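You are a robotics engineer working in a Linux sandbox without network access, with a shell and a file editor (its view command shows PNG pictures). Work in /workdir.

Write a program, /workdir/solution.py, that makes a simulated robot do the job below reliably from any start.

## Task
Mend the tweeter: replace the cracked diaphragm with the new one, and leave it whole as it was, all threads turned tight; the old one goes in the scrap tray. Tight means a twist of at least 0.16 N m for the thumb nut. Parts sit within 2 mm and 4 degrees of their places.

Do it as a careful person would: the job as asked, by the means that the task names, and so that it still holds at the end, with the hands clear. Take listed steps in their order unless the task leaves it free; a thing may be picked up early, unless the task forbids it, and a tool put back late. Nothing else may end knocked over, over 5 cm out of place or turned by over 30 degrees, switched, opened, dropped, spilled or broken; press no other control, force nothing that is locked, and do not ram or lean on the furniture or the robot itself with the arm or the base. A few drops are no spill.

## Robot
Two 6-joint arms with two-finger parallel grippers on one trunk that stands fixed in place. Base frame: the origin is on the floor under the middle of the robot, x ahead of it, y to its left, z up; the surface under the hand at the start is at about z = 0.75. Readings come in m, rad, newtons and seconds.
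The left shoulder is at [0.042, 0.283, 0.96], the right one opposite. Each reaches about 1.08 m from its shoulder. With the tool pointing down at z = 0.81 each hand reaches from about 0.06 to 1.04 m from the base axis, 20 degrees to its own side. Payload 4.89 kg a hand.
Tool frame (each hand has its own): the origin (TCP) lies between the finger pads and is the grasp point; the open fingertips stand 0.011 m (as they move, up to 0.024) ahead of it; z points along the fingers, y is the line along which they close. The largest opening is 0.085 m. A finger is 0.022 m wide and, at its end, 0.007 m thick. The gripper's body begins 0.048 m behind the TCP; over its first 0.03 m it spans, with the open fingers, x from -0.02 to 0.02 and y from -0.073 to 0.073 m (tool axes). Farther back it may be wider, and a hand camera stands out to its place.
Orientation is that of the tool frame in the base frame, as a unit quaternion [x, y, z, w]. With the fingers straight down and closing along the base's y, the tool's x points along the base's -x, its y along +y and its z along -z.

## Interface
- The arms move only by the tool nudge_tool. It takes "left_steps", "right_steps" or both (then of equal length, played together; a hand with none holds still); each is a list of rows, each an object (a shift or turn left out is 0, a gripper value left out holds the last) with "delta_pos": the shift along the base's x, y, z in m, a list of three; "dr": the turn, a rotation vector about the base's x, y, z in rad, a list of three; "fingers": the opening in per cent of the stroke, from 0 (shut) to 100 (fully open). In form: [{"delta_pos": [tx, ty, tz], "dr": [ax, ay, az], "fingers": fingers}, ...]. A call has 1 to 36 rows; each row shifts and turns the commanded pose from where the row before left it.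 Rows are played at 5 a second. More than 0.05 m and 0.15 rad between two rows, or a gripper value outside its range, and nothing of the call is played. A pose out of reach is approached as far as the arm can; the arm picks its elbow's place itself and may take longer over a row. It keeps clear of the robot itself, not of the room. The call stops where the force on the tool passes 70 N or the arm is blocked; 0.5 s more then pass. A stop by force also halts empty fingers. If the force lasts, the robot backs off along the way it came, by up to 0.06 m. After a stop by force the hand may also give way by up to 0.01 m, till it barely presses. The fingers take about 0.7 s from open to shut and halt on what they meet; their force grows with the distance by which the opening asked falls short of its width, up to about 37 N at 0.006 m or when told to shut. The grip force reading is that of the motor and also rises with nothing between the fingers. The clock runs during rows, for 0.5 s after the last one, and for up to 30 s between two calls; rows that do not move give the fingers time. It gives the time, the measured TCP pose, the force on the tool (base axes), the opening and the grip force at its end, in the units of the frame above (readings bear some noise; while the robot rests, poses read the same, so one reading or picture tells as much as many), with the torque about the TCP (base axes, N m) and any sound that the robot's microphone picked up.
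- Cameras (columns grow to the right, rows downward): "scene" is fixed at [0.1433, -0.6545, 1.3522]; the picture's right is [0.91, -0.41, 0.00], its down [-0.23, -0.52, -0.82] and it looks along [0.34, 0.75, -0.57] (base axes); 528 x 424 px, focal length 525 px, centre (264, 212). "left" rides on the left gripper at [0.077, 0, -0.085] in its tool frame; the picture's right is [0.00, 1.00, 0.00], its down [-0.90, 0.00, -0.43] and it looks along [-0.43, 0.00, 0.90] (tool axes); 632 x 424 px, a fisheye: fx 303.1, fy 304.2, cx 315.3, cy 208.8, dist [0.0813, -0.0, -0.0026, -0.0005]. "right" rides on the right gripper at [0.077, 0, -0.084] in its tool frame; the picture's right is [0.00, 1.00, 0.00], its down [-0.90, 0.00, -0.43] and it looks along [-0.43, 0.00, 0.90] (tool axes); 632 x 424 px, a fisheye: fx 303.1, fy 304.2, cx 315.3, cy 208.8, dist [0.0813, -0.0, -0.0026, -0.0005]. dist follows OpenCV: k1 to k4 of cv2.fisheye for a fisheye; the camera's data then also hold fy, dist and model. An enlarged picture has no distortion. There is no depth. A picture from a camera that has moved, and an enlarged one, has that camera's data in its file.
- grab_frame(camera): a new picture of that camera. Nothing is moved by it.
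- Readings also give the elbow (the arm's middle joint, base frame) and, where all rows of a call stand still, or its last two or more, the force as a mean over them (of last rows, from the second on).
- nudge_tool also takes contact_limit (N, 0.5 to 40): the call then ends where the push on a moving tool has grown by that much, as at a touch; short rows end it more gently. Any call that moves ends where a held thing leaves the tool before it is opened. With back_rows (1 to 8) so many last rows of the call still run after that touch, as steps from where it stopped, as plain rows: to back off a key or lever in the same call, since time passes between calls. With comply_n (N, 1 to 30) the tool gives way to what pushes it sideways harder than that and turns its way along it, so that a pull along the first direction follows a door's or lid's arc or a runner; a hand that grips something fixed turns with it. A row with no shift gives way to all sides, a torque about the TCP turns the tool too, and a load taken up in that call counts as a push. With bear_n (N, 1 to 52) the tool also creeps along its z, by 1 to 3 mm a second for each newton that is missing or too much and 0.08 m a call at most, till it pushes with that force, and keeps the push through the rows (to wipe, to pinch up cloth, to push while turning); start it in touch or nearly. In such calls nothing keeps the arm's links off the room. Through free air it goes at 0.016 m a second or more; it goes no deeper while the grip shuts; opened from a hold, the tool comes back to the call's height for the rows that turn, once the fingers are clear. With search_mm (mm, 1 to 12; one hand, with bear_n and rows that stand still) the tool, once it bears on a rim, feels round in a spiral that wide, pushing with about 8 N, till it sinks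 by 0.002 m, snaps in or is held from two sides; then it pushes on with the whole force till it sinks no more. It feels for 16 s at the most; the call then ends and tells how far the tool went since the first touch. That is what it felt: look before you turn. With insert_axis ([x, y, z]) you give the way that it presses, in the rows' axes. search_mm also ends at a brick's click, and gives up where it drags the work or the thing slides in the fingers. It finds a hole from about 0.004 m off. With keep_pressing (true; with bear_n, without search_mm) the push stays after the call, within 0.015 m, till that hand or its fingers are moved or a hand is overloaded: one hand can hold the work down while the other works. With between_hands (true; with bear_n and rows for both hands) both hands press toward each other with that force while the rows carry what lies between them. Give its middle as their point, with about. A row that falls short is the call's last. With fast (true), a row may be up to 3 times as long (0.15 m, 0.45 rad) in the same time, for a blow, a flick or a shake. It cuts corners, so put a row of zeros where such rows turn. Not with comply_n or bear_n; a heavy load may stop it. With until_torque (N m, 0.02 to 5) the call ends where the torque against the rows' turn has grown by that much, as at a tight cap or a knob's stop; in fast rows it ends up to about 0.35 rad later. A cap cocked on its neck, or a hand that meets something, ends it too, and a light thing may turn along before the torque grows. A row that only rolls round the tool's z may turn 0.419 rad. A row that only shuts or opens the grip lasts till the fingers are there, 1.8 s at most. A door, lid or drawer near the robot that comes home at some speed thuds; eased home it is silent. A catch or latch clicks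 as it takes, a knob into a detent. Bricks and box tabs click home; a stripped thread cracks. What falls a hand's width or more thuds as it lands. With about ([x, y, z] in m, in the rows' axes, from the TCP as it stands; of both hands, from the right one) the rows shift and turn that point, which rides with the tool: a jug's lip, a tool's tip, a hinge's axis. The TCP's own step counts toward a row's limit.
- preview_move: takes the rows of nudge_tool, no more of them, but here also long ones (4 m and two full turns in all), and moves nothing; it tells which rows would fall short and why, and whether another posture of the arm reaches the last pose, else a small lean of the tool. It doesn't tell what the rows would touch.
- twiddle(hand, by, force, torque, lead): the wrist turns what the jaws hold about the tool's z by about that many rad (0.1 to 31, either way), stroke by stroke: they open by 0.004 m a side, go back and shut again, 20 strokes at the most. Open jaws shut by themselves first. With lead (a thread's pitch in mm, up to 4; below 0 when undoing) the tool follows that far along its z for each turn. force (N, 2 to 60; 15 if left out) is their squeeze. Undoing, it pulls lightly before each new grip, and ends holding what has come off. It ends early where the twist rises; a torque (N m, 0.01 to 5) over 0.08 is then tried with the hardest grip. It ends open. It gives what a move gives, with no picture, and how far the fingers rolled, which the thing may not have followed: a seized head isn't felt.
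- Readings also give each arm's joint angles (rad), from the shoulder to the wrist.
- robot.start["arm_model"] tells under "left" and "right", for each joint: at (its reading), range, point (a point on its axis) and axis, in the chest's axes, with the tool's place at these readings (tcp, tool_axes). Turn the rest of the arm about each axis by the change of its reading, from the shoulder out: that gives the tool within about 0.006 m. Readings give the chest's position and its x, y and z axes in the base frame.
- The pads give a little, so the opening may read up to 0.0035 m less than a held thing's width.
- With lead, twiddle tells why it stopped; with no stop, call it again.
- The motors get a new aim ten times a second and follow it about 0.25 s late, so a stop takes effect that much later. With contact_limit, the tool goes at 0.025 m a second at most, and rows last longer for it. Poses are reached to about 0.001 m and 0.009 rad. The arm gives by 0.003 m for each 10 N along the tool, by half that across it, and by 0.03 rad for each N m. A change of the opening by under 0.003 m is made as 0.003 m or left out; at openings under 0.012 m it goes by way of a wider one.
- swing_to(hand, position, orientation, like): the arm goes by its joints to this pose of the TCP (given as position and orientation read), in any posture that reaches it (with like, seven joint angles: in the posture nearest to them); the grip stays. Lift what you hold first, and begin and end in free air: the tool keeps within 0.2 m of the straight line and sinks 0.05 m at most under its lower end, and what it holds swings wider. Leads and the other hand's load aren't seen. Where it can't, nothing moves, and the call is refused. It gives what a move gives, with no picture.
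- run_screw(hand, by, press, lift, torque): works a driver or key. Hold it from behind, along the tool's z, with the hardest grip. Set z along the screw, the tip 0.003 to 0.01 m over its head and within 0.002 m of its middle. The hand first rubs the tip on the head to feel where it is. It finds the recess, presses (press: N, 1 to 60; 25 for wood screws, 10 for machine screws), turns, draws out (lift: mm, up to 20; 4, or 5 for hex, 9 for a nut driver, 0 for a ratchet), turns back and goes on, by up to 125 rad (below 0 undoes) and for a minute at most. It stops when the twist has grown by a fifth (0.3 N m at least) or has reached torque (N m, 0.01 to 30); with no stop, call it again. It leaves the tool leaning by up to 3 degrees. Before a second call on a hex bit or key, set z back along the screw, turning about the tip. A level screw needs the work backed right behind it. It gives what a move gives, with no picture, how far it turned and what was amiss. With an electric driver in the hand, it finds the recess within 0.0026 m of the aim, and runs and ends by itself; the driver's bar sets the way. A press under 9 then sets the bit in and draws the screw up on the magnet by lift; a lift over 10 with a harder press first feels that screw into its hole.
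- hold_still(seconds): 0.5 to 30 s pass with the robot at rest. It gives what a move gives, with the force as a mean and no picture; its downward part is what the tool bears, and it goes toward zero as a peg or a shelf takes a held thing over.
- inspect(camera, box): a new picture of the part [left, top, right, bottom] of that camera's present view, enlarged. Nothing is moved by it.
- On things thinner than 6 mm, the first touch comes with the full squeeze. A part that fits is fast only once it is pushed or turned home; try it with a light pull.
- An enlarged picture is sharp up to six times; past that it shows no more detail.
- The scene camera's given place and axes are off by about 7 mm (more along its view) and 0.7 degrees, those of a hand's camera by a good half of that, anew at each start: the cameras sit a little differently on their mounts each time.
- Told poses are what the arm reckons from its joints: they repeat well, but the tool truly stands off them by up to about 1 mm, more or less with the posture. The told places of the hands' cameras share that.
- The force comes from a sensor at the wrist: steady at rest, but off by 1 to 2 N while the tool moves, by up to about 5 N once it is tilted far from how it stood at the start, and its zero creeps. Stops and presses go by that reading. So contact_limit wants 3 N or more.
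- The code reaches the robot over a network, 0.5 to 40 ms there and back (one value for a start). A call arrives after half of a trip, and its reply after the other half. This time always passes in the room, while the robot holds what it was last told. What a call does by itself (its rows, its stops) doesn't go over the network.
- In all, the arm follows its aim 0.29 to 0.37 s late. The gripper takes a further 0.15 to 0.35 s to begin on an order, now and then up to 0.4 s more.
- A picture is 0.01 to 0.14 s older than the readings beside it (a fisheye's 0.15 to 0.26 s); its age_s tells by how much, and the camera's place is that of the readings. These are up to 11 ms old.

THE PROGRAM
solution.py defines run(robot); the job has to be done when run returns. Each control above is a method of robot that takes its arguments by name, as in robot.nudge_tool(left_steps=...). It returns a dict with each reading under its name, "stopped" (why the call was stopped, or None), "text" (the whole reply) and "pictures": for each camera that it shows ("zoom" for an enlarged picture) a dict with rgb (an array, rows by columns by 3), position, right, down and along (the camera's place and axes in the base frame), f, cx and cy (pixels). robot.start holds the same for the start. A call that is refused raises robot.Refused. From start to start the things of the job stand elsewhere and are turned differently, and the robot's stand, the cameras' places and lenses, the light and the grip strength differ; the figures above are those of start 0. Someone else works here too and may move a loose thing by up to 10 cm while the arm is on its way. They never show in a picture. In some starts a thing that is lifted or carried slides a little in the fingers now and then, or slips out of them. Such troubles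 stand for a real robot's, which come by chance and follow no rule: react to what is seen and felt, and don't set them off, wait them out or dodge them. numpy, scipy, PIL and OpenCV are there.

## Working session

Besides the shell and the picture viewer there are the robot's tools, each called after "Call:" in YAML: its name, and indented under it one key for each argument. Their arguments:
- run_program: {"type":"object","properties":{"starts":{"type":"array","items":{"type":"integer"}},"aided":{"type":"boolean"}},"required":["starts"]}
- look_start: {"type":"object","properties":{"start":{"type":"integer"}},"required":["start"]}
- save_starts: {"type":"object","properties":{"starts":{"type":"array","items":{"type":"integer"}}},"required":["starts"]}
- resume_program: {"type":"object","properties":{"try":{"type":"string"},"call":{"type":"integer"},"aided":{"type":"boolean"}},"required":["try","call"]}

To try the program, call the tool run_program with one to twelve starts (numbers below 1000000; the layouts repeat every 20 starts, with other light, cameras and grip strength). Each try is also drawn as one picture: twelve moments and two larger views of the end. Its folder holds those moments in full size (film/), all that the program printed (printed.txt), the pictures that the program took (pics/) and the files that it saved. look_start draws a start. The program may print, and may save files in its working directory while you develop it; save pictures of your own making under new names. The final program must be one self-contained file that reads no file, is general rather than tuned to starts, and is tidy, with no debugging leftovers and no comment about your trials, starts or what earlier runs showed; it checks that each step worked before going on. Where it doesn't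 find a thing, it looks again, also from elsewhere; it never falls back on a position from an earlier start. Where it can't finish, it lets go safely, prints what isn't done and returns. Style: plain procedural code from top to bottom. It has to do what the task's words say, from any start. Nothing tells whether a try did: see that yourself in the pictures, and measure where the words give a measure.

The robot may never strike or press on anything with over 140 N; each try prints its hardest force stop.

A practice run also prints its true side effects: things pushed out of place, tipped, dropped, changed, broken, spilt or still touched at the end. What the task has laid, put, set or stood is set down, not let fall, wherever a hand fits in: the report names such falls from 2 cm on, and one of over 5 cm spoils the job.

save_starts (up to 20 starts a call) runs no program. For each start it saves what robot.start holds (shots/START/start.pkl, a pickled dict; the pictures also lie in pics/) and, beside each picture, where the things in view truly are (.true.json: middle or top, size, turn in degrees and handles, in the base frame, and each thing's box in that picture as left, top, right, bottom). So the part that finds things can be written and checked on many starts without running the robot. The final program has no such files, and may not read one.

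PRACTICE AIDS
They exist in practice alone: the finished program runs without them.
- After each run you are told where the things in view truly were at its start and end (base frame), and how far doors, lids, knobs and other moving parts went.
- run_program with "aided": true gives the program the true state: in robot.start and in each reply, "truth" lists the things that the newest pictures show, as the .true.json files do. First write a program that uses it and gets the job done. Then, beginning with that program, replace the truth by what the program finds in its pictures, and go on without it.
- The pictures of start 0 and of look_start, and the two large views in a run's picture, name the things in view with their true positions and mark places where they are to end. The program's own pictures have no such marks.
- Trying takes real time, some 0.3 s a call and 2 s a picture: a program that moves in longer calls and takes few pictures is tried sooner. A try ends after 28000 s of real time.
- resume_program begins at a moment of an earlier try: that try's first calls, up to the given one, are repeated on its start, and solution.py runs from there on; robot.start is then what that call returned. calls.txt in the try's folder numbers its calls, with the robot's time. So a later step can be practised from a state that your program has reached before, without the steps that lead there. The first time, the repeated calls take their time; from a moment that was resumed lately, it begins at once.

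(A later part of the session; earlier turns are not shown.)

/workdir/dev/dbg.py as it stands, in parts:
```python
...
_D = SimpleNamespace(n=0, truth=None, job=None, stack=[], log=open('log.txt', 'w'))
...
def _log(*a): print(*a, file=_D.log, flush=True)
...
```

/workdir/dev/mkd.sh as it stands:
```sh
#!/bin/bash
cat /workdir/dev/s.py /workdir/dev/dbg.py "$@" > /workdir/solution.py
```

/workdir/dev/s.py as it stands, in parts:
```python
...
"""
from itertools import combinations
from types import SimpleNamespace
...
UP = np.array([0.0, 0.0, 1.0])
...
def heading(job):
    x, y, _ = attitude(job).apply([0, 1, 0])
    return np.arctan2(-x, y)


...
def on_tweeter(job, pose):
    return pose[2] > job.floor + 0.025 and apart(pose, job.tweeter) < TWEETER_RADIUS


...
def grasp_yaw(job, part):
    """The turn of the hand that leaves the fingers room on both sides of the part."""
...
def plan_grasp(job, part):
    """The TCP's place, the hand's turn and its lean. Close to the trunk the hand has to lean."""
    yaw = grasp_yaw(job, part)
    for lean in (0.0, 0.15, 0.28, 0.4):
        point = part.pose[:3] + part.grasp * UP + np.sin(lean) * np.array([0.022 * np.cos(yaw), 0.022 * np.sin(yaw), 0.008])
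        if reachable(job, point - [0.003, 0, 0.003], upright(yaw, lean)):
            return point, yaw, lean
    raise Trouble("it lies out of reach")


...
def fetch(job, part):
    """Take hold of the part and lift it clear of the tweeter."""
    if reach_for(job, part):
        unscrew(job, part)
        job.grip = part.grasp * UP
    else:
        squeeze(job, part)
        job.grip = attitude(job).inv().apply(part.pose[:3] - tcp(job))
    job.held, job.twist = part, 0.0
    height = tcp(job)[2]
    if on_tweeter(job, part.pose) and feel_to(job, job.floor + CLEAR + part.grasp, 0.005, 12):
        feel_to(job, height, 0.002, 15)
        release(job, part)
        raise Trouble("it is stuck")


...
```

```bash
cd /workdir; python3 - <<'EOF'
s=open('dev/s.py').read()
def rep(a,b,n=1):
    global s
    assert s.count(a)==n,(a,s.count(a))
    s=s.replace(a,b)
rep('''    yaw = grasp_yaw(job, part)
    for lean in (0.0, 0.15, 0.28, 0.4):
        point = part.pose[:3] + part.grasp * UP + np.sin(lean) * np.array([0.022 * np.cos(yaw), 0.022 * np.sin(yaw), 0.008])
''','''    for yaw, lean in product((grasp_yaw(job, part), 0.0), (0.0, 0.15, 0.28, 0.4)):
        point = part.pose[:3] + part.grasp * UP + lean * np.array([0.022 * np.cos(yaw), 0.022 * np.sin(yaw), 0.008])
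''')
rep('from itertools import combinations','from itertools import combinations, product')
rep('job.held, job.twist = part, 0.0','job.held, job.twist = part, part.pose[5] - heading(job)')
open('dev/s.py','w').write(s)
EOF
cat > dev/x4.py <<'EOF'

# ---- parts parked too near the trunk; leaned grasps
_free_spot, _plan_grasp = free_spot, plan_grasp
_R = SimpleNamespace(rng=None, victim=None, done=False)
def _init(job):
    if _R.rng is None:
        _R.rng = np.random.default_rng(int(job.robot.start['pictures']['scene']['rgb'].sum()) % 100000)
        _R.victim = ['cover', 'pad', 'ring'][_R.rng.integers(3)]
def free_spot(job, part):
    _init(job)
    if part.kind == _R.victim and not _R.done:
        _R.done = True
        x = job.tweeter[0] - 0.105 + part.radius * _R.rng.uniform(0.6, 1.2)
        spot = np.array([x, job.tweeter[1] + _R.rng.uniform(0.17, 0.28), job.floor])
        _log('VICTIM', part.kind, spot)
        return spot
    return _free_spot(job, part)
def plan_grasp(job, part):
    _init(job)
    point, yaw, lean = _plan_grasp(job, part)
    force = 0
    if part.kind == _R.victim and 'take_off' in _D.stack: force = 0.4
    elif not on_tweeter(job, part.pose) and lean == 0 and _R.rng.random() < 0.4: force = [0.15, 0.28, 0.4][_R.rng.integers(3)]
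    if force: point, lean = part.pose[:3] + part.grasp * UP + force * np.array([0.022 * np.cos(yaw), 0.022 * np.sin(yaw), 0.008]), force
    _log('LEAN', part.kind, lean, yaw, 'forced' if force else '')
    return point, yaw, lean
EOF
bash dev/mkd.sh dev/x4.py
```

```text
(no output)
```

Call:
run_program:
  starts: [46,55,47,48,49,50]
  aided: true

```text
start 46: the program crashed; ended at 1135 s after 777 calls; force stops 0; side effects: hd nut3 is still touched; picture: runs/022_start46/film.png
truly, at the start (base frame, m): new diaphragm middle [0.387, 0.052, 0.768], turned -90.0 degrees; tweeter cover middle [0.342, 0.18, 0.822], turned -90.0 degrees; thumb nut middle [0.379, 0.18, 0.846], turned -90.0 degrees; thumb nut middle [0.324, 0.212, 0.846], turned -90.0 degrees; thumb nut middle [0.324, 0.148, 0.846], turned -90.0 degrees; scrap tray top [0.327, -0.065, 0.764], turned -90.0 degrees; tweeter leaflet middle [0.551, 0.088, 0.881], turned -90.0 degrees; paper roll middle [0.525, 0.355, 0.778], turned 180.0 degrees; staple strip middle [0.53, 0.44, 0.755], turned -90.0 degrees; adding machine zero key middle [0.679, -0.051, 0.781], slid to -0.0 (shut 0.0, open 0.003); adding machine one key middle [0.706, -0.023, 0.787], slid to -0.0 (shut 0.0, open 0.003); adding machine total key middle [0.679, -0.079, 0.781], slid to -0.0 (shut 0.0, open 0.003); adding machine two key middle [0.706, -0.051, 0.787], slid to -0.0 (shut 0.0, open 0.003); pencil middle [0.59, 0.525, 0.753], turned -90.0 degrees; heavy stapler lever middle [0.787, 0.385, 0.954], turned to -0.0 degrees (shut 0.0, open 32.0); adding machine four key middle [0.733, -0.023, 0.793], slid to -0.0 (shut 0.0, open 0.003)
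truly, at the end (base frame, m): tweeter cover middle [0.342, 0.179, 0.822], turned -90.0 degrees; thumb nut middle [0.379, 0.179, 0.846], turned -174.0 degrees; thumb nut middle [0.324, 0.211, 0.846], turned -137.0 degrees; thumb nut middle [0.267, 0.122, 0.963], turned 21.0 degrees; cracked diaphragm middle [0.318, -0.064, 0.772], turned -89.0 degrees; scrap tray top [0.327, -0.065, 0.764], turned -90.0 degrees; tweeter magnet middle [0.342, 0.179, 0.804], turned -90.0 degrees; repair work board middle [0.342, 0.18, 0.758], turned -90.0 degrees; scrap tray middle [0.327, -0.065, 0.772], turned -90.0 degrees; tweeter leaflet middle [0.572, 0.093, 0.881], turned -96.0 degrees; wad of receipts middle [0.38, -0.62, 0.754], turned -76.0 degrees; paper roll middle [0.525, 0.355, 0.778], turned 180.0 degrees; tax form middle [0.285, -0.67, 0.756], its own corners [[0.121, -0.61, 0.735], [0.186, -0.816, 0.751], [0.451, -0.73, 0.758], [0.384, -0.524, 0.758]], 100% lying open; letter middle [0.568, -0.3, 0.752], turned -178.0 degrees; letter middle [0.568, -0.3, 0.751], turned 180.0 degrees
truly, parts that move: adding machine zero key slides from 0 (shut) to 3 (open) mm: -0 at the start, -0 to -0 on the way, -0 at the end; adding machine one key slides from 0 (shut) to 3 (open) mm: -0 at the start, -0 to -0 on the way, -0 at the end; adding machine total key slides from 0 (shut) to 3 (open) mm: -0 at the start, -0 to -0 on the way, -0 at the end; adding machine two key slides from 0 (shut) to 3 (open) mm: -0 at the start, -0 to -0 on the way, -0 at the end; heavy stapler lever turns from 0 (shut) to 32 (open) degrees: -0 at the start, -0 to -0 on the way, -0 at the end; adding machine four key slides from 0 (shut) to 3 (open) mm: -0 at the start, -0 to -0 on the way, -0 at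 the end; adding machine three key slides from 0 (shut) to 3 (open) mm: -0 at the start, -0 to -0 on the way, -0 at the end; adding machine five key slides from 0 (shut) to 3 (open) mm: -0 at the start, -0 to -0 on the way, -0 at the end
solution.py", line 314, in play
    job.now = job.robot.nudge_tool(**{hand + "_steps": rows[first:first + 36]}, **limits)
              ~~~~~~~~~~~~~~~~~~~~^^^^^^^^^^^^^^^^^^^^^^^^^^^^^^^^^^^^^^^^^^^^^^^^^^^^^^^
  File "solution.py", line 924, in g
    out = f(**kw)
           ~~~~~~~~~~~~^^
Refused: row 1 steps farther than a row can; nothing moved

During handling of the above exception, another exception occurred:

Traceback (most recent call last):
  File "solution.py", line 977, in run
    _run(_Proxy(robot))
    ~~~~^^^^^^^^^^^^^^^
  File "solution.py", line 906, in run
    let_go(job)
    ~~~~~~^^^^^
  File "solution.py", line 949, in g
    try: return f(job, *a, **k)
                ~^^^^^^^^^^^^^^
  File "solution.py", line 875, in let_go
    return withdraw(job)
  File "solution.py", line 949, in g
    try: return f(job, *a, **k)
                ~^^^^^^^^^^^^^^
  File "solution.py", line 854, in withdraw
    set_down(job, free_spot(job, job.held))
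                  ~~~~~~~~~^^^^^^^^^^^^^^^
  File "solution.py", line 995, in free_spot
    return _free_spot(job, part)
  File "solution.py", line 949, in g
    try: return f(job, *a, **k)
                ~^^^^^^^^^^^^^^
  File "solution.py", line 556, in free_spot
    travel(job, job.tweeter[:2] + [0, side], HOVER + 0.06)
    ~~~~~~^^^^^^^^^^^^^^^^^^^^^^^^^^^^^^^^^^^^^^^^^^^^^^^^
  File "solution.py", line 362, in travel
    roll(job, angle)
    ~~~~^^^^^^^^^^^^
  File "solution.py", line 354, in roll
    return play(job, [{"dr": share} for share in shares(angle * UP, int(abs(angle) / step) + 1)], **limits)
  File "solution.py", line 314, in play
    job.now = job.robot.nudge_tool(**{hand + "_steps": rows[first:first + 36]}, **limits)
              ~~~~~~~~~~~~~~~~~~~~^^^^^^^^^^^^^^^^^^^^^^^^^^^^^^^^^^^^^^^^^^^^^^^^^^^^^^^
  File "solution.py", line 924, in g
    out = f(**kw)
Refused: row 1 steps farther than a row can; nothing moved

start 55: the program ran to its end; ended at 1129 s after 774 calls; force stops 0; side effects: none; picture: runs/022_start55/film.png
truly, at the start (base frame, m): new diaphragm middle [0.387, 0.052, 0.768], turned -90.0 degrees; tweeter cover middle [0.342, 0.18, 0.822], turned -90.0 degrees; thumb nut middle [0.379, 0.18, 0.846], turned -90.0 degrees; thumb nut middle [0.324, 0.212, 0.846], turned -90.0 degrees; thumb nut middle [0.324, 0.148, 0.846], turned -90.0 degrees; scrap tray top [0.327, -0.065, 0.764], turned -90.0 degrees; heavy stapler lever middle [0.787, 0.385, 0.954], turned to -0.0 degrees (shut 0.0, open 32.0); label printer print key middle [0.763, 0.645, 0.836], slid to -0.0 (shut 0.0, open 0.003); pencil middle [0.59, 0.525, 0.753], turned -90.0 degrees; pencil middle [0.59, 0.549, 0.753], turned -90.0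 degrees; tweeter leaflet middle [0.55, 0.09, 0.881], turned -90.0 degrees; pencil middle [0.59, 0.573, 0.753], turned -90.0 degrees; staple strip middle [0.53, 0.44, 0.755], turned -90.0 degrees; paper roll middle [0.525, 0.355, 0.778], turned 180.0 degrees; pencil middle [0.59, 0.597, 0.753], turned -90.0 degrees; pencil sharpener middle [0.84, 0.56, 0.807], turned -90.0 degrees
truly, at the end (base frame, m): tweeter cover middle [0.339, 0.18, 0.822], turned -90.0 degrees; thumb nut middle [0.377, 0.179, 0.846], turned -175.0 degrees; thumb nut middle [0.322, 0.212, 0.846], turned 176.0 degrees; thumb nut middle [0.321, 0.148, 0.846], turned -149.0 degrees; cracked diaphragm middle [0.319, -0.065, 0.772], turned -90.0 degrees; scrap tray top [0.326, -0.065, 0.764], turned -90.0 degrees; scrap tray middle [0.326, -0.065, 0.772], turned -90.0 degrees; wad of receipts middle [0.38, -0.62, 0.754], turned -76.0 degrees; tweeter leaflet middle [0.55, 0.09, 0.881], turned -90.0 degrees; tweeter magnet middle [0.34, 0.18, 0.804], turned -91.0 degrees; tax form middle [0.285, -0.67, 0.756], its own corners [[0.121, -0.61, 0.735], [0.186, -0.816, 0.751], [0.451, -0.73, 0.758], [0.384, -0.524, 0.758]], 100% lying open; letter middle [0.568, -0.3, 0.752], turned -178.0 degrees; letter middle [0.568, -0.3, 0.751], turned 180.0 degrees; repair work board middle [0.342, 0.18, 0.758], turned -90.0 degrees
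truly, parts that move: heavy stapler lever turns from 0 (shut) to 32 (open) degrees: -0 at the start, -0 to -0 on the way, -0 at the end; label printer print key slides from 0 (shut) to 3 (open) mm: -0 at the start, -0 to -0 on the way, -0 at the end; hole punch chad tray slides from 0 (shut) to 120 (open) mm: 0 at the start, 0 to 0 on the way, 0 at the end
fit the cover: the cover is not where it was
The tweeter is mended.
t 1128.8 floor 0.7603 mount [-0.0007 -0.0004  0.0047  0.0033 -0.0008 -0.0004]

start 47: the program crashed; ended at 558 s after 366 calls; force stops 0; side effects: hd pad is still touched; picture: runs/022_start47/film.png
truly, at the start (base frame, m): new diaphragm middle [0.387, 0.002, 0.768], turned -90.0 degrees; tweeter cover middle [0.342, 0.13, 0.822], turned -90.0 degrees; thumb nut middle [0.379, 0.13, 0.846], turned -90.0 degrees; thumb nut middle [0.324, 0.162, 0.846], turned -90.0 degrees; thumb nut middle [0.324, 0.098, 0.846], turned -90.0 degrees; scrap tray top [0.327, -0.115, 0.764], turned -90.0 degrees; tweeter leaflet middle [0.55, 0.04, 0.881], turned -90.0 degrees; pencil middle [0.59, 0.475, 0.753], turned -90.0 degrees; heavy stapler lever middle [0.787, 0.335, 0.954], turned to -0.0 degrees (shut 0.0, open 32.0); pencil middle [0.59, 0.499, 0.753], turned -90.0 degrees; staple strip middle [0.53, 0.39, 0.755], turned -90.0 degrees; pencil middle [0.59, 0.523, 0.753], turned -90.0 degrees; adding machine plus key middle [0.706, -0.157, 0.787], slid to -0.0 (shut 0.0, open 0.003); pencil middle [0.59, 0.547, 0.753], turned -90.0 degrees; paper roll middle [0.525, 0.305, 0.778], turned 180.0 degrees; adding machine one key middle [0.706, -0.073, 0.787], slid to -0.0 (shut 0.0, open 0.003)
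truly, at the end (base frame, m): new diaphragm middle [0.343, 0.13, 0.806], turned -90.0 degrees; spacer ring middle [0.343, 0.13, 0.815], turned -90.0 degrees; damping pad middle [0.358, 0.249, 0.957], turned -90.0 degrees; tweeter cover middle [0.288, 0.34, 0.784], turned -90.0 degrees; thumb nut middle [0.323, 0.014, 0.77], turned -158.0 degrees; thumb nut middle [0.279, -0.016, 0.77], turned -158.0 degrees; thumb nut middle [0.274, 0.038, 0.77], turned -158.0 degrees; cracked diaphragm middle [0.322, -0.116, 0.772], turned -90.0 degrees; scrap tray top [0.327, -0.115, 0.764], turned -90.0 degrees; tweeter magnet middle [0.342, 0.13, 0.804], turned -90.0 degrees; repair work board middle [0.342, 0.13, 0.758], turned -90.0 degrees; paper roll middle [0.525, 0.305, 0.778], turned 180.0 degrees; staple strip middle [0.53, 0.39, 0.755], turned -90.0 degrees; tweeter leaflet middle [0.55, 0.04, 0.881], turned -90.0 degrees; pencil middle [0.59, 0.475, 0.753], turned -90.0 degrees; pencil middle [0.59, 0.499, 0.753], turned -90.0 degrees
truly, parts that move: heavy stapler lever turns from 0 (shut) to 32 (open) degrees: -0 at the start, -0 to -0 on the way, -0 at the end; adding machine plus key slides from 0 (shut) to 3 (open) mm: -0 at the start, -0 to -0 on the way, -0 at the end; adding machine one key slides from 0 (shut) to 3 (open) mm: -0 at the start, -0 to -0 on the way, -0 at the end; adding machine minus key slides from 0 (shut) to 3 (open) mm: -0 at the start, -0 to -0 on the way, -0 at the end; adding machine five key slides from 0 (shut) to 3 (open) mm: -0 at the start, -0 to -0 on the way, -0 at the end; adding machine four key slides from 0 (shut) to 3 (open) mm: -0 at the start, -0 to -0 on the way, -0 at the end; adding machine clear key slides from 0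 (shut) to 3 (open) mm: -0 at the start, -0 to -0 on the way, -0 at the end; adding machine nine key slides from 0 (shut) to 3 (open) mm: -0 at the start, -0 to -0 on the way, -0 at the end
solution.py", line 314, in play
    job.now = job.robot.nudge_tool(**{hand + "_steps": rows[first:first + 36]}, **limits)
              ~~~~~~~~~~~~~~~~~~~~^^^^^^^^^^^^^^^^^^^^^^^^^^^^^^^^^^^^^^^^^^^^^^^^^^^^^^^
  File "solution.py", line 924, in g
    out = f(**kw)
           ~~~~~~~~~~~~^^
Refused: row 1 steps farther than a row can; nothing moved

During handling of the above exception, another exception occurred:

Traceback (most recent call last):
  File "solution.py", line 977, in run
    _run(_Proxy(robot))
    ~~~~^^^^^^^^^^^^^^^
  File "solution.py", line 906, in run
    let_go(job)
    ~~~~~~^^^^^
  File "solution.py", line 949, in g
    try: return f(job, *a, **k)
                ~^^^^^^^^^^^^^^
  File "solution.py", line 875, in let_go
    return withdraw(job)
  File "solution.py", line 949, in g
    try: return f(job, *a, **k)
                ~^^^^^^^^^^^^^^
  File "solution.py", line 854, in withdraw
    set_down(job, free_spot(job, job.held))
                  ~~~~~~~~~^^^^^^^^^^^^^^^
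  File "solution.py", line 995, in free_spot
    return _free_spot(job, part)
  File "solution.py", line 949, in g
    try: return f(job, *a, **k)
                ~^^^^^^^^^^^^^^
  File "solution.py", line 556, in free_spot
    travel(job, job.tweeter[:2] + [0, side], HOVER + 0.06)
    ~~~~~~^^^^^^^^^^^^^^^^^^^^^^^^^^^^^^^^^^^^^^^^^^^^^^^^
  File "solution.py", line 362, in travel
    roll(job, angle)
    ~~~~^^^^^^^^^^^^
  File "solution.py", line 354, in roll
    return play(job, [{"dr": share} for share in shares(angle * UP, int(abs(angle) / step) + 1)], **limits)
  File "solution.py", line 314, in play
    job.now = job.robot.nudge_tool(**{hand + "_steps": rows[first:first + 36]}, **limits)
              ~~~~~~~~~~~~~~~~~~~~^^^^^^^^^^^^^^^^^^^^^^^^^^^^^^^^^^^^^^^^^^^^^^^^^^^^^^^
  File "solution.py", line 924, in g
    out = f(**kw)
Refused: row 1 steps farther than a row can; nothing moved

start 48: the program ran to its end; ended at 526 s after 381 calls; force stops 0; side effects: none; picture: runs/022_start48/film.png
truly, at the start (base frame, m): new diaphragm middle [0.387, 0.002, 0.768], turned -90.0 degrees; tweeter cover middle [0.342, 0.13, 0.822], turned -90.0 degrees; thumb nut middle [0.379, 0.13, 0.846], turned -90.0 degrees; thumb nut middle [0.324, 0.162, 0.846], turned -90.0 degrees; thumb nut middle [0.324, 0.098, 0.846], turned -90.0 degrees; scrap tray top [0.327, -0.115, 0.764], turned -90.0 degrees; tweeter leaflet middle [0.565, 0.033, 0.881], turned -90.0 degrees; paper roll middle [0.525, 0.305, 0.778], turned 180.0 degrees; staple strip middle [0.53, 0.39, 0.755], turned -90.0 degrees; heavy stapler lever middle [0.787, 0.335, 0.954], turned to -0.0 degrees (shut 0.0, open 32.0); pencil middle [0.59, 0.475, 0.753], turned -90.0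 degrees; pencil middle [0.59, 0.499, 0.753], turned -90.0 degrees; pencil middle [0.59, 0.523, 0.753], turned -90.0 degrees; pencil middle [0.59, 0.547, 0.753], turned -90.0 degrees; label cassette middle [0.57, 0.62, 0.774], turned -90.0 degrees; adding machine middle [0.782, -0.115, 0.781], turned -90.0 degrees
truly, at the end (base frame, m): new diaphragm middle [0.387, 0.002, 0.768], turned -90.0 degrees; spacer ring middle [0.342, 0.131, 0.815], turned -89.0 degrees; damping pad middle [0.341, 0.13, 0.825], turned -93.0 degrees; tweeter cover middle [0.34, 0.28, 0.784], turned -90.0 degrees; thumb nut middle [0.323, 0.015, 0.77], turned -158.0 degrees; thumb nut middle [0.278, -0.014, 0.77], turned -158.0 degrees; thumb nut middle [0.274, 0.04, 0.77], turned -158.0 degrees; cracked diaphragm middle [0.342, 0.13, 0.806], turned -89.0 degrees; scrap tray top [0.327, -0.115, 0.764], turned -90.0 degrees; tweeter magnet middle [0.342, 0.129, 0.804], turned -90.0 degrees; repair work board middle [0.342, 0.13, 0.758], turned -90.0 degrees; tweeter leaflet middle [0.565, 0.033, 0.881], turned -90.0 degrees; paper roll middle [0.525, 0.305, 0.778], turned 180.0 degrees; scrap tray middle [0.327, -0.115, 0.772], turned -90.0 degrees; staple strip middle [0.53, 0.39, 0.755], turned -90.0 degrees; wad of receipts middle [0.38, -0.67, 0.754], turned -76.0 degrees
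truly, parts that move: heavy stapler lever turns from 0 (shut) to 32 (open) degrees: -0 at the start, -0 to -0 on the way, -0 at the end; hole punch lever turns from 0 (shut) to 34 (open) degrees: -0 at the start, -0 to -0 on the way, -0 at the end
take off the pad: it slipped out of the fingers
take off the pad: it slipped out of the fingers
take off the pad: the fingers did not close on it
take off the pad: the fingers did not close on it
take off the pad: the fingers did not close on it
take off the pad: the fingers did not close on it
Stopped: could not take off the pad. Not done: take off the pad; take off the ring; scrap the cracked diaphragm; fit the new diaphragm; fit the ring; fit the pad; fit the cover; screw on nut 1; screw on nut 2; screw on nut 3; make sure that nut 1 is tight; make sure that nut 2 is tight; make sure that nut 3 is tight; make sure that the cracked diaphragm is in the tray
t 526.2 floor 0.7599 mount [-0.0002  0.003  -0.001  -0.009   0.0007 -0.0007]

start 49: the program ran to its end; ended at 1129 s after 768 calls; force stops 0; side effects: none; picture: runs/022_start49/film.png
truly, at the start (base frame, m): new diaphragm middle [0.387, 0.002, 0.768], turned -90.0 degrees; tweeter cover middle [0.342, 0.13, 0.822], turned -90.0 degrees; thumb nut middle [0.379, 0.13, 0.846], turned -90.0 degrees; thumb nut middle [0.324, 0.162, 0.846], turned -90.0 degrees; thumb nut middle [0.324, 0.098, 0.846], turned -90.0 degrees; scrap tray top [0.327, -0.115, 0.764], turned -90.0 degrees; tweeter leaflet middle [0.545, 0.026, 0.881], turned -90.0 degrees; heavy stapler lever middle [0.787, 0.335, 0.954], turned to -0.0 degrees (shut 0.0, open 32.0); adding machine five key middle [0.733, -0.101, 0.793], slid to -0.0 (shut 0.0, open 0.003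); adding machine six key middle [0.733, -0.129, 0.793], slid to -0.0 (shut 0.0, open 0.003); adding machine four key middle [0.733, -0.073, 0.793], slid to -0.0 (shut 0.0, open 0.003); adding machine minus key middle [0.733, -0.157, 0.793], slid to -0.0 (shut 0.0, open 0.003); adding machine eight key middle [0.761, -0.101, 0.799], slid to -0.0 (shut 0.0, open 0.003); adding machine nine key middle [0.761, -0.129, 0.799], slid to -0.0 (shut 0.0, open 0.003); adding machine seven key middle [0.761, -0.073, 0.799], slid to -0.0 (shut 0.0, open 0.003); adding machine clear key middle [0.761, -0.157, 0.799], slid to -0.0 (shut 0.0, open 0.003)
truly, at the end (base frame, m): tweeter cover middle [0.344, 0.131, 0.822], turned -91.0 degrees; thumb nut middle [0.38, 0.13, 0.846], turned 146.0 degrees; thumb nut middle [0.325, 0.163, 0.846], turned 176.0 degrees; thumb nut middle [0.324, 0.099, 0.846], turned 176.0 degrees; cracked diaphragm middle [0.322, -0.115, 0.772], turned -90.0 degrees; scrap tray top [0.327, -0.115, 0.764], turned -90.0 degrees; scrap tray middle [0.327, -0.115, 0.772], turned -90.0 degrees; tweeter leaflet middle [0.545, 0.026, 0.881], turned -90.0 degrees; wad of receipts middle [0.38, -0.67, 0.754], turned -76.0 degrees; letter middle [0.568, -0.35, 0.752], turned -178.0 degrees; letter middle [0.568, -0.35, 0.751], turned 180.0 degrees; tweeter magnet middle [0.343, 0.13, 0.804], turned -90.0 degrees; repair work board middle [0.342, 0.13, 0.758], turned -90.0 degrees; tax form middle [0.285, -0.72, 0.756], its own corners [[0.121, -0.66, 0.735], [0.186, -0.866, 0.751], [0.451, -0.78, 0.758], [0.384, -0.574, 0.758]], 100% lying open
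truly, parts that move: heavy stapler lever turns from 0 (shut) to 32 (open) degrees: -0 at the start, -0 to -0 on the way, -0 at the end; adding machine five key slides from 0 (shut) to 3 (open) mm: -0 at the start, -0 to -0 on the way, -0 at the end; adding machine six key slides from 0 (shut) to 3 (open) mm: -0 at the start, -0 to -0 on the way, -0 at the end; adding machine four key slides from 0 (shut) to 3 (open) mm: -0 at the start, -0 to -0 on the way, -0 at the end; adding machine minus key slides from 0 (shut) to 3 (open) mm: -0 at the start, -0 to -0 on the way, -0 at the end; adding machine eight key slides from 0 (shut) to 3 (open) mm: -0 at the start, -0 to -0 on the way, -0 at the end; adding machine nine key slides from 0 (shut) to 3 (open) mm: -0 at the start, -0 to -0 on the way, -0 at the end; adding machine seven key slides from 0 (shut) to 3 (open) mm: -0 at the start, -0 to -0 on the way, -0 at the end
The tweeter is mended.
t 1128.6 floor 0.7597 mount [ 0.002  -0.0012 -0.0024  0.0017  0.0002 -0.0032]

start 50: the program crashed; ended at 935 s after 615 calls; force stops 0; side effects: hd nut3 is still touched; picture: runs/022_start50/film.png
truly, at the start (base frame, m): new diaphragm middle [0.387, 0.002, 0.768], turned -90.0 degrees; tweeter cover middle [0.342, 0.13, 0.822], turned -90.0 degrees; thumb nut middle [0.379, 0.13, 0.846], turned -90.0 degrees; thumb nut middle [0.324, 0.162, 0.846], turned -90.0 degrees; thumb nut middle [0.324, 0.098, 0.846], turned -90.0 degrees; scrap tray top [0.327, -0.115, 0.764], turned -90.0 degrees; tweeter leaflet middle [0.56, 0.037, 0.881], turned -90.0 degrees; paper roll middle [0.525, 0.305, 0.778], turned 180.0 degrees; staple strip middle [0.53, 0.39, 0.755], turned -90.0 degrees; heavy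 stapler lever middle [0.787, 0.335, 0.954], turned to -0.0 degrees (shut 0.0, open 32.0); pencil middle [0.59, 0.475, 0.753], turned -90.0 degrees; pencil middle [0.59, 0.499, 0.753], turned -90.0 degrees; pencil middle [0.59, 0.523, 0.753], turned -90.0 degrees; scrap tray middle [0.327, -0.115, 0.772], turned -90.0 degrees; adding machine middle [0.782, -0.115, 0.781], turned -90.0 degrees; pencil middle [0.59, 0.547, 0.753], turned -90.0 degrees
truly, at the end (base frame, m): new diaphragm middle [0.343, 0.13, 0.806], turned -90.0 degrees; spacer ring middle [0.344, 0.131, 0.815], turned -90.0 degrees; damping pad middle [0.344, 0.13, 0.824], turned -118.0 degrees; tweeter cover middle [0.344, 0.131, 0.822], turned -90.0 degrees; thumb nut middle [0.38, 0.13, 0.846], turned -137.0 degrees; thumb nut middle [0.325, 0.162, 0.846], turned -145.0 degrees; thumb nut middle [0.276, 0.04, 0.951], turned -99.0 degrees; cracked diaphragm middle [0.326, -0.115, 0.772], turned -90.0 degrees; scrap tray top [0.327, -0.115, 0.764], turned -90.0 degrees; tweeter magnet middle [0.343, 0.13, 0.804], turned -90.0 degrees; repair work board middle [0.342, 0.13, 0.758], turned -90.0 degrees; scrap tray middle [0.327, -0.115, 0.772], turned -90.0 degrees; tweeter leaflet middle [0.56, 0.037, 0.881], turned -90.0 degrees; wad of receipts middle [0.38, -0.67, 0.754], turned -76.0 degrees; letter middle [0.568, -0.35, 0.752], turned -178.0 degrees; paper roll middle [0.525, 0.305, 0.778], turned 180.0 degrees
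truly, parts that move: heavy stapler lever turns from 0 (shut) to 32 (open) degrees: -0 at the start, -0 to -0 on the way, -0 at the end; hole punch lever turns from 0 (shut) to 34 (open) degrees: -0 at the start, -0 to -0 on the way, -0 at the end; hole punch chad tray slides from 0 (shut) to 120 (open) mm: 0 at the start, 0 to 0 on the way, 0 at the end
solution.py", line 314, in play
    job.now = job.robot.nudge_tool(**{hand + "_steps": rows[first:first + 36]}, **limits)
              ~~~~~~~~~~~~~~~~~~~~^^^^^^^^^^^^^^^^^^^^^^^^^^^^^^^^^^^^^^^^^^^^^^^^^^^^^^^
  File "solution.py", line 924, in g
    out = f(**kw)
           ~~~~~~~~~~~~^^
Refused: row 1 steps farther than a row can; nothing moved

During handling of the above exception, another exception occurred:

Traceback (most recent call last):
  File "solution.py", line 977, in run
    _run(_Proxy(robot))
    ~~~~^^^^^^^^^^^^^^^
  File "solution.py", line 906, in run
    let_go(job)
    ~~~~~~^^^^^
  File "solution.py", line 949, in g
    try: return f(job, *a, **k)
                ~^^^^^^^^^^^^^^
  File "solution.py", line 875, in let_go
    return withdraw(job)
  File "solution.py", line 949, in g
    try: return f(job, *a, **k)
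                ~^^^^^^^^^^^^^^
  File "solution.py", line 854, in withdraw
    set_down(job, free_spot(job, job.held))
                  ~~~~~~~~~^^^^^^^^^^^^^^^
  File "solution.py", line 995, in free_spot
    return _free_spot(job, part)
  File "solution.py", line 949, in g
    try: return f(job, *a, **k)
                ~^^^^^^^^^^^^^^
  File "solution.py", line 556, in free_spot
    travel(job, job.tweeter[:2] + [0, side], HOVER + 0.06)
    ~~~~~~^^^^^^^^^^^^^^^^^^^^^^^^^^^^^^^^^^^^^^^^^^^^^^^^
  File "solution.py", line 362, in travel
    roll(job, angle)
    ~~~~^^^^^^^^^^^^
  File "solution.py", line 354, in roll
    return play(job, [{"dr": share} for share in shares(angle * UP, int(abs(angle) / step) + 1)], **limits)
  File "solution.py", line 314, in play
    job.now = job.robot.nudge_tool(**{hand + "_steps": rows[first:first + 36]}, **limits)
              ~~~~~~~~~~~~~~~~~~~~^^^^^^^^^^^^^^^^^^^^^^^^^^^^^^^^^^^^^^^^^^^^^^^^^^^^^^^
  File "solution.py", line 924, in g
    out = f(**kw)
Refused: row 1 steps farther than a row can; nothing moved
```

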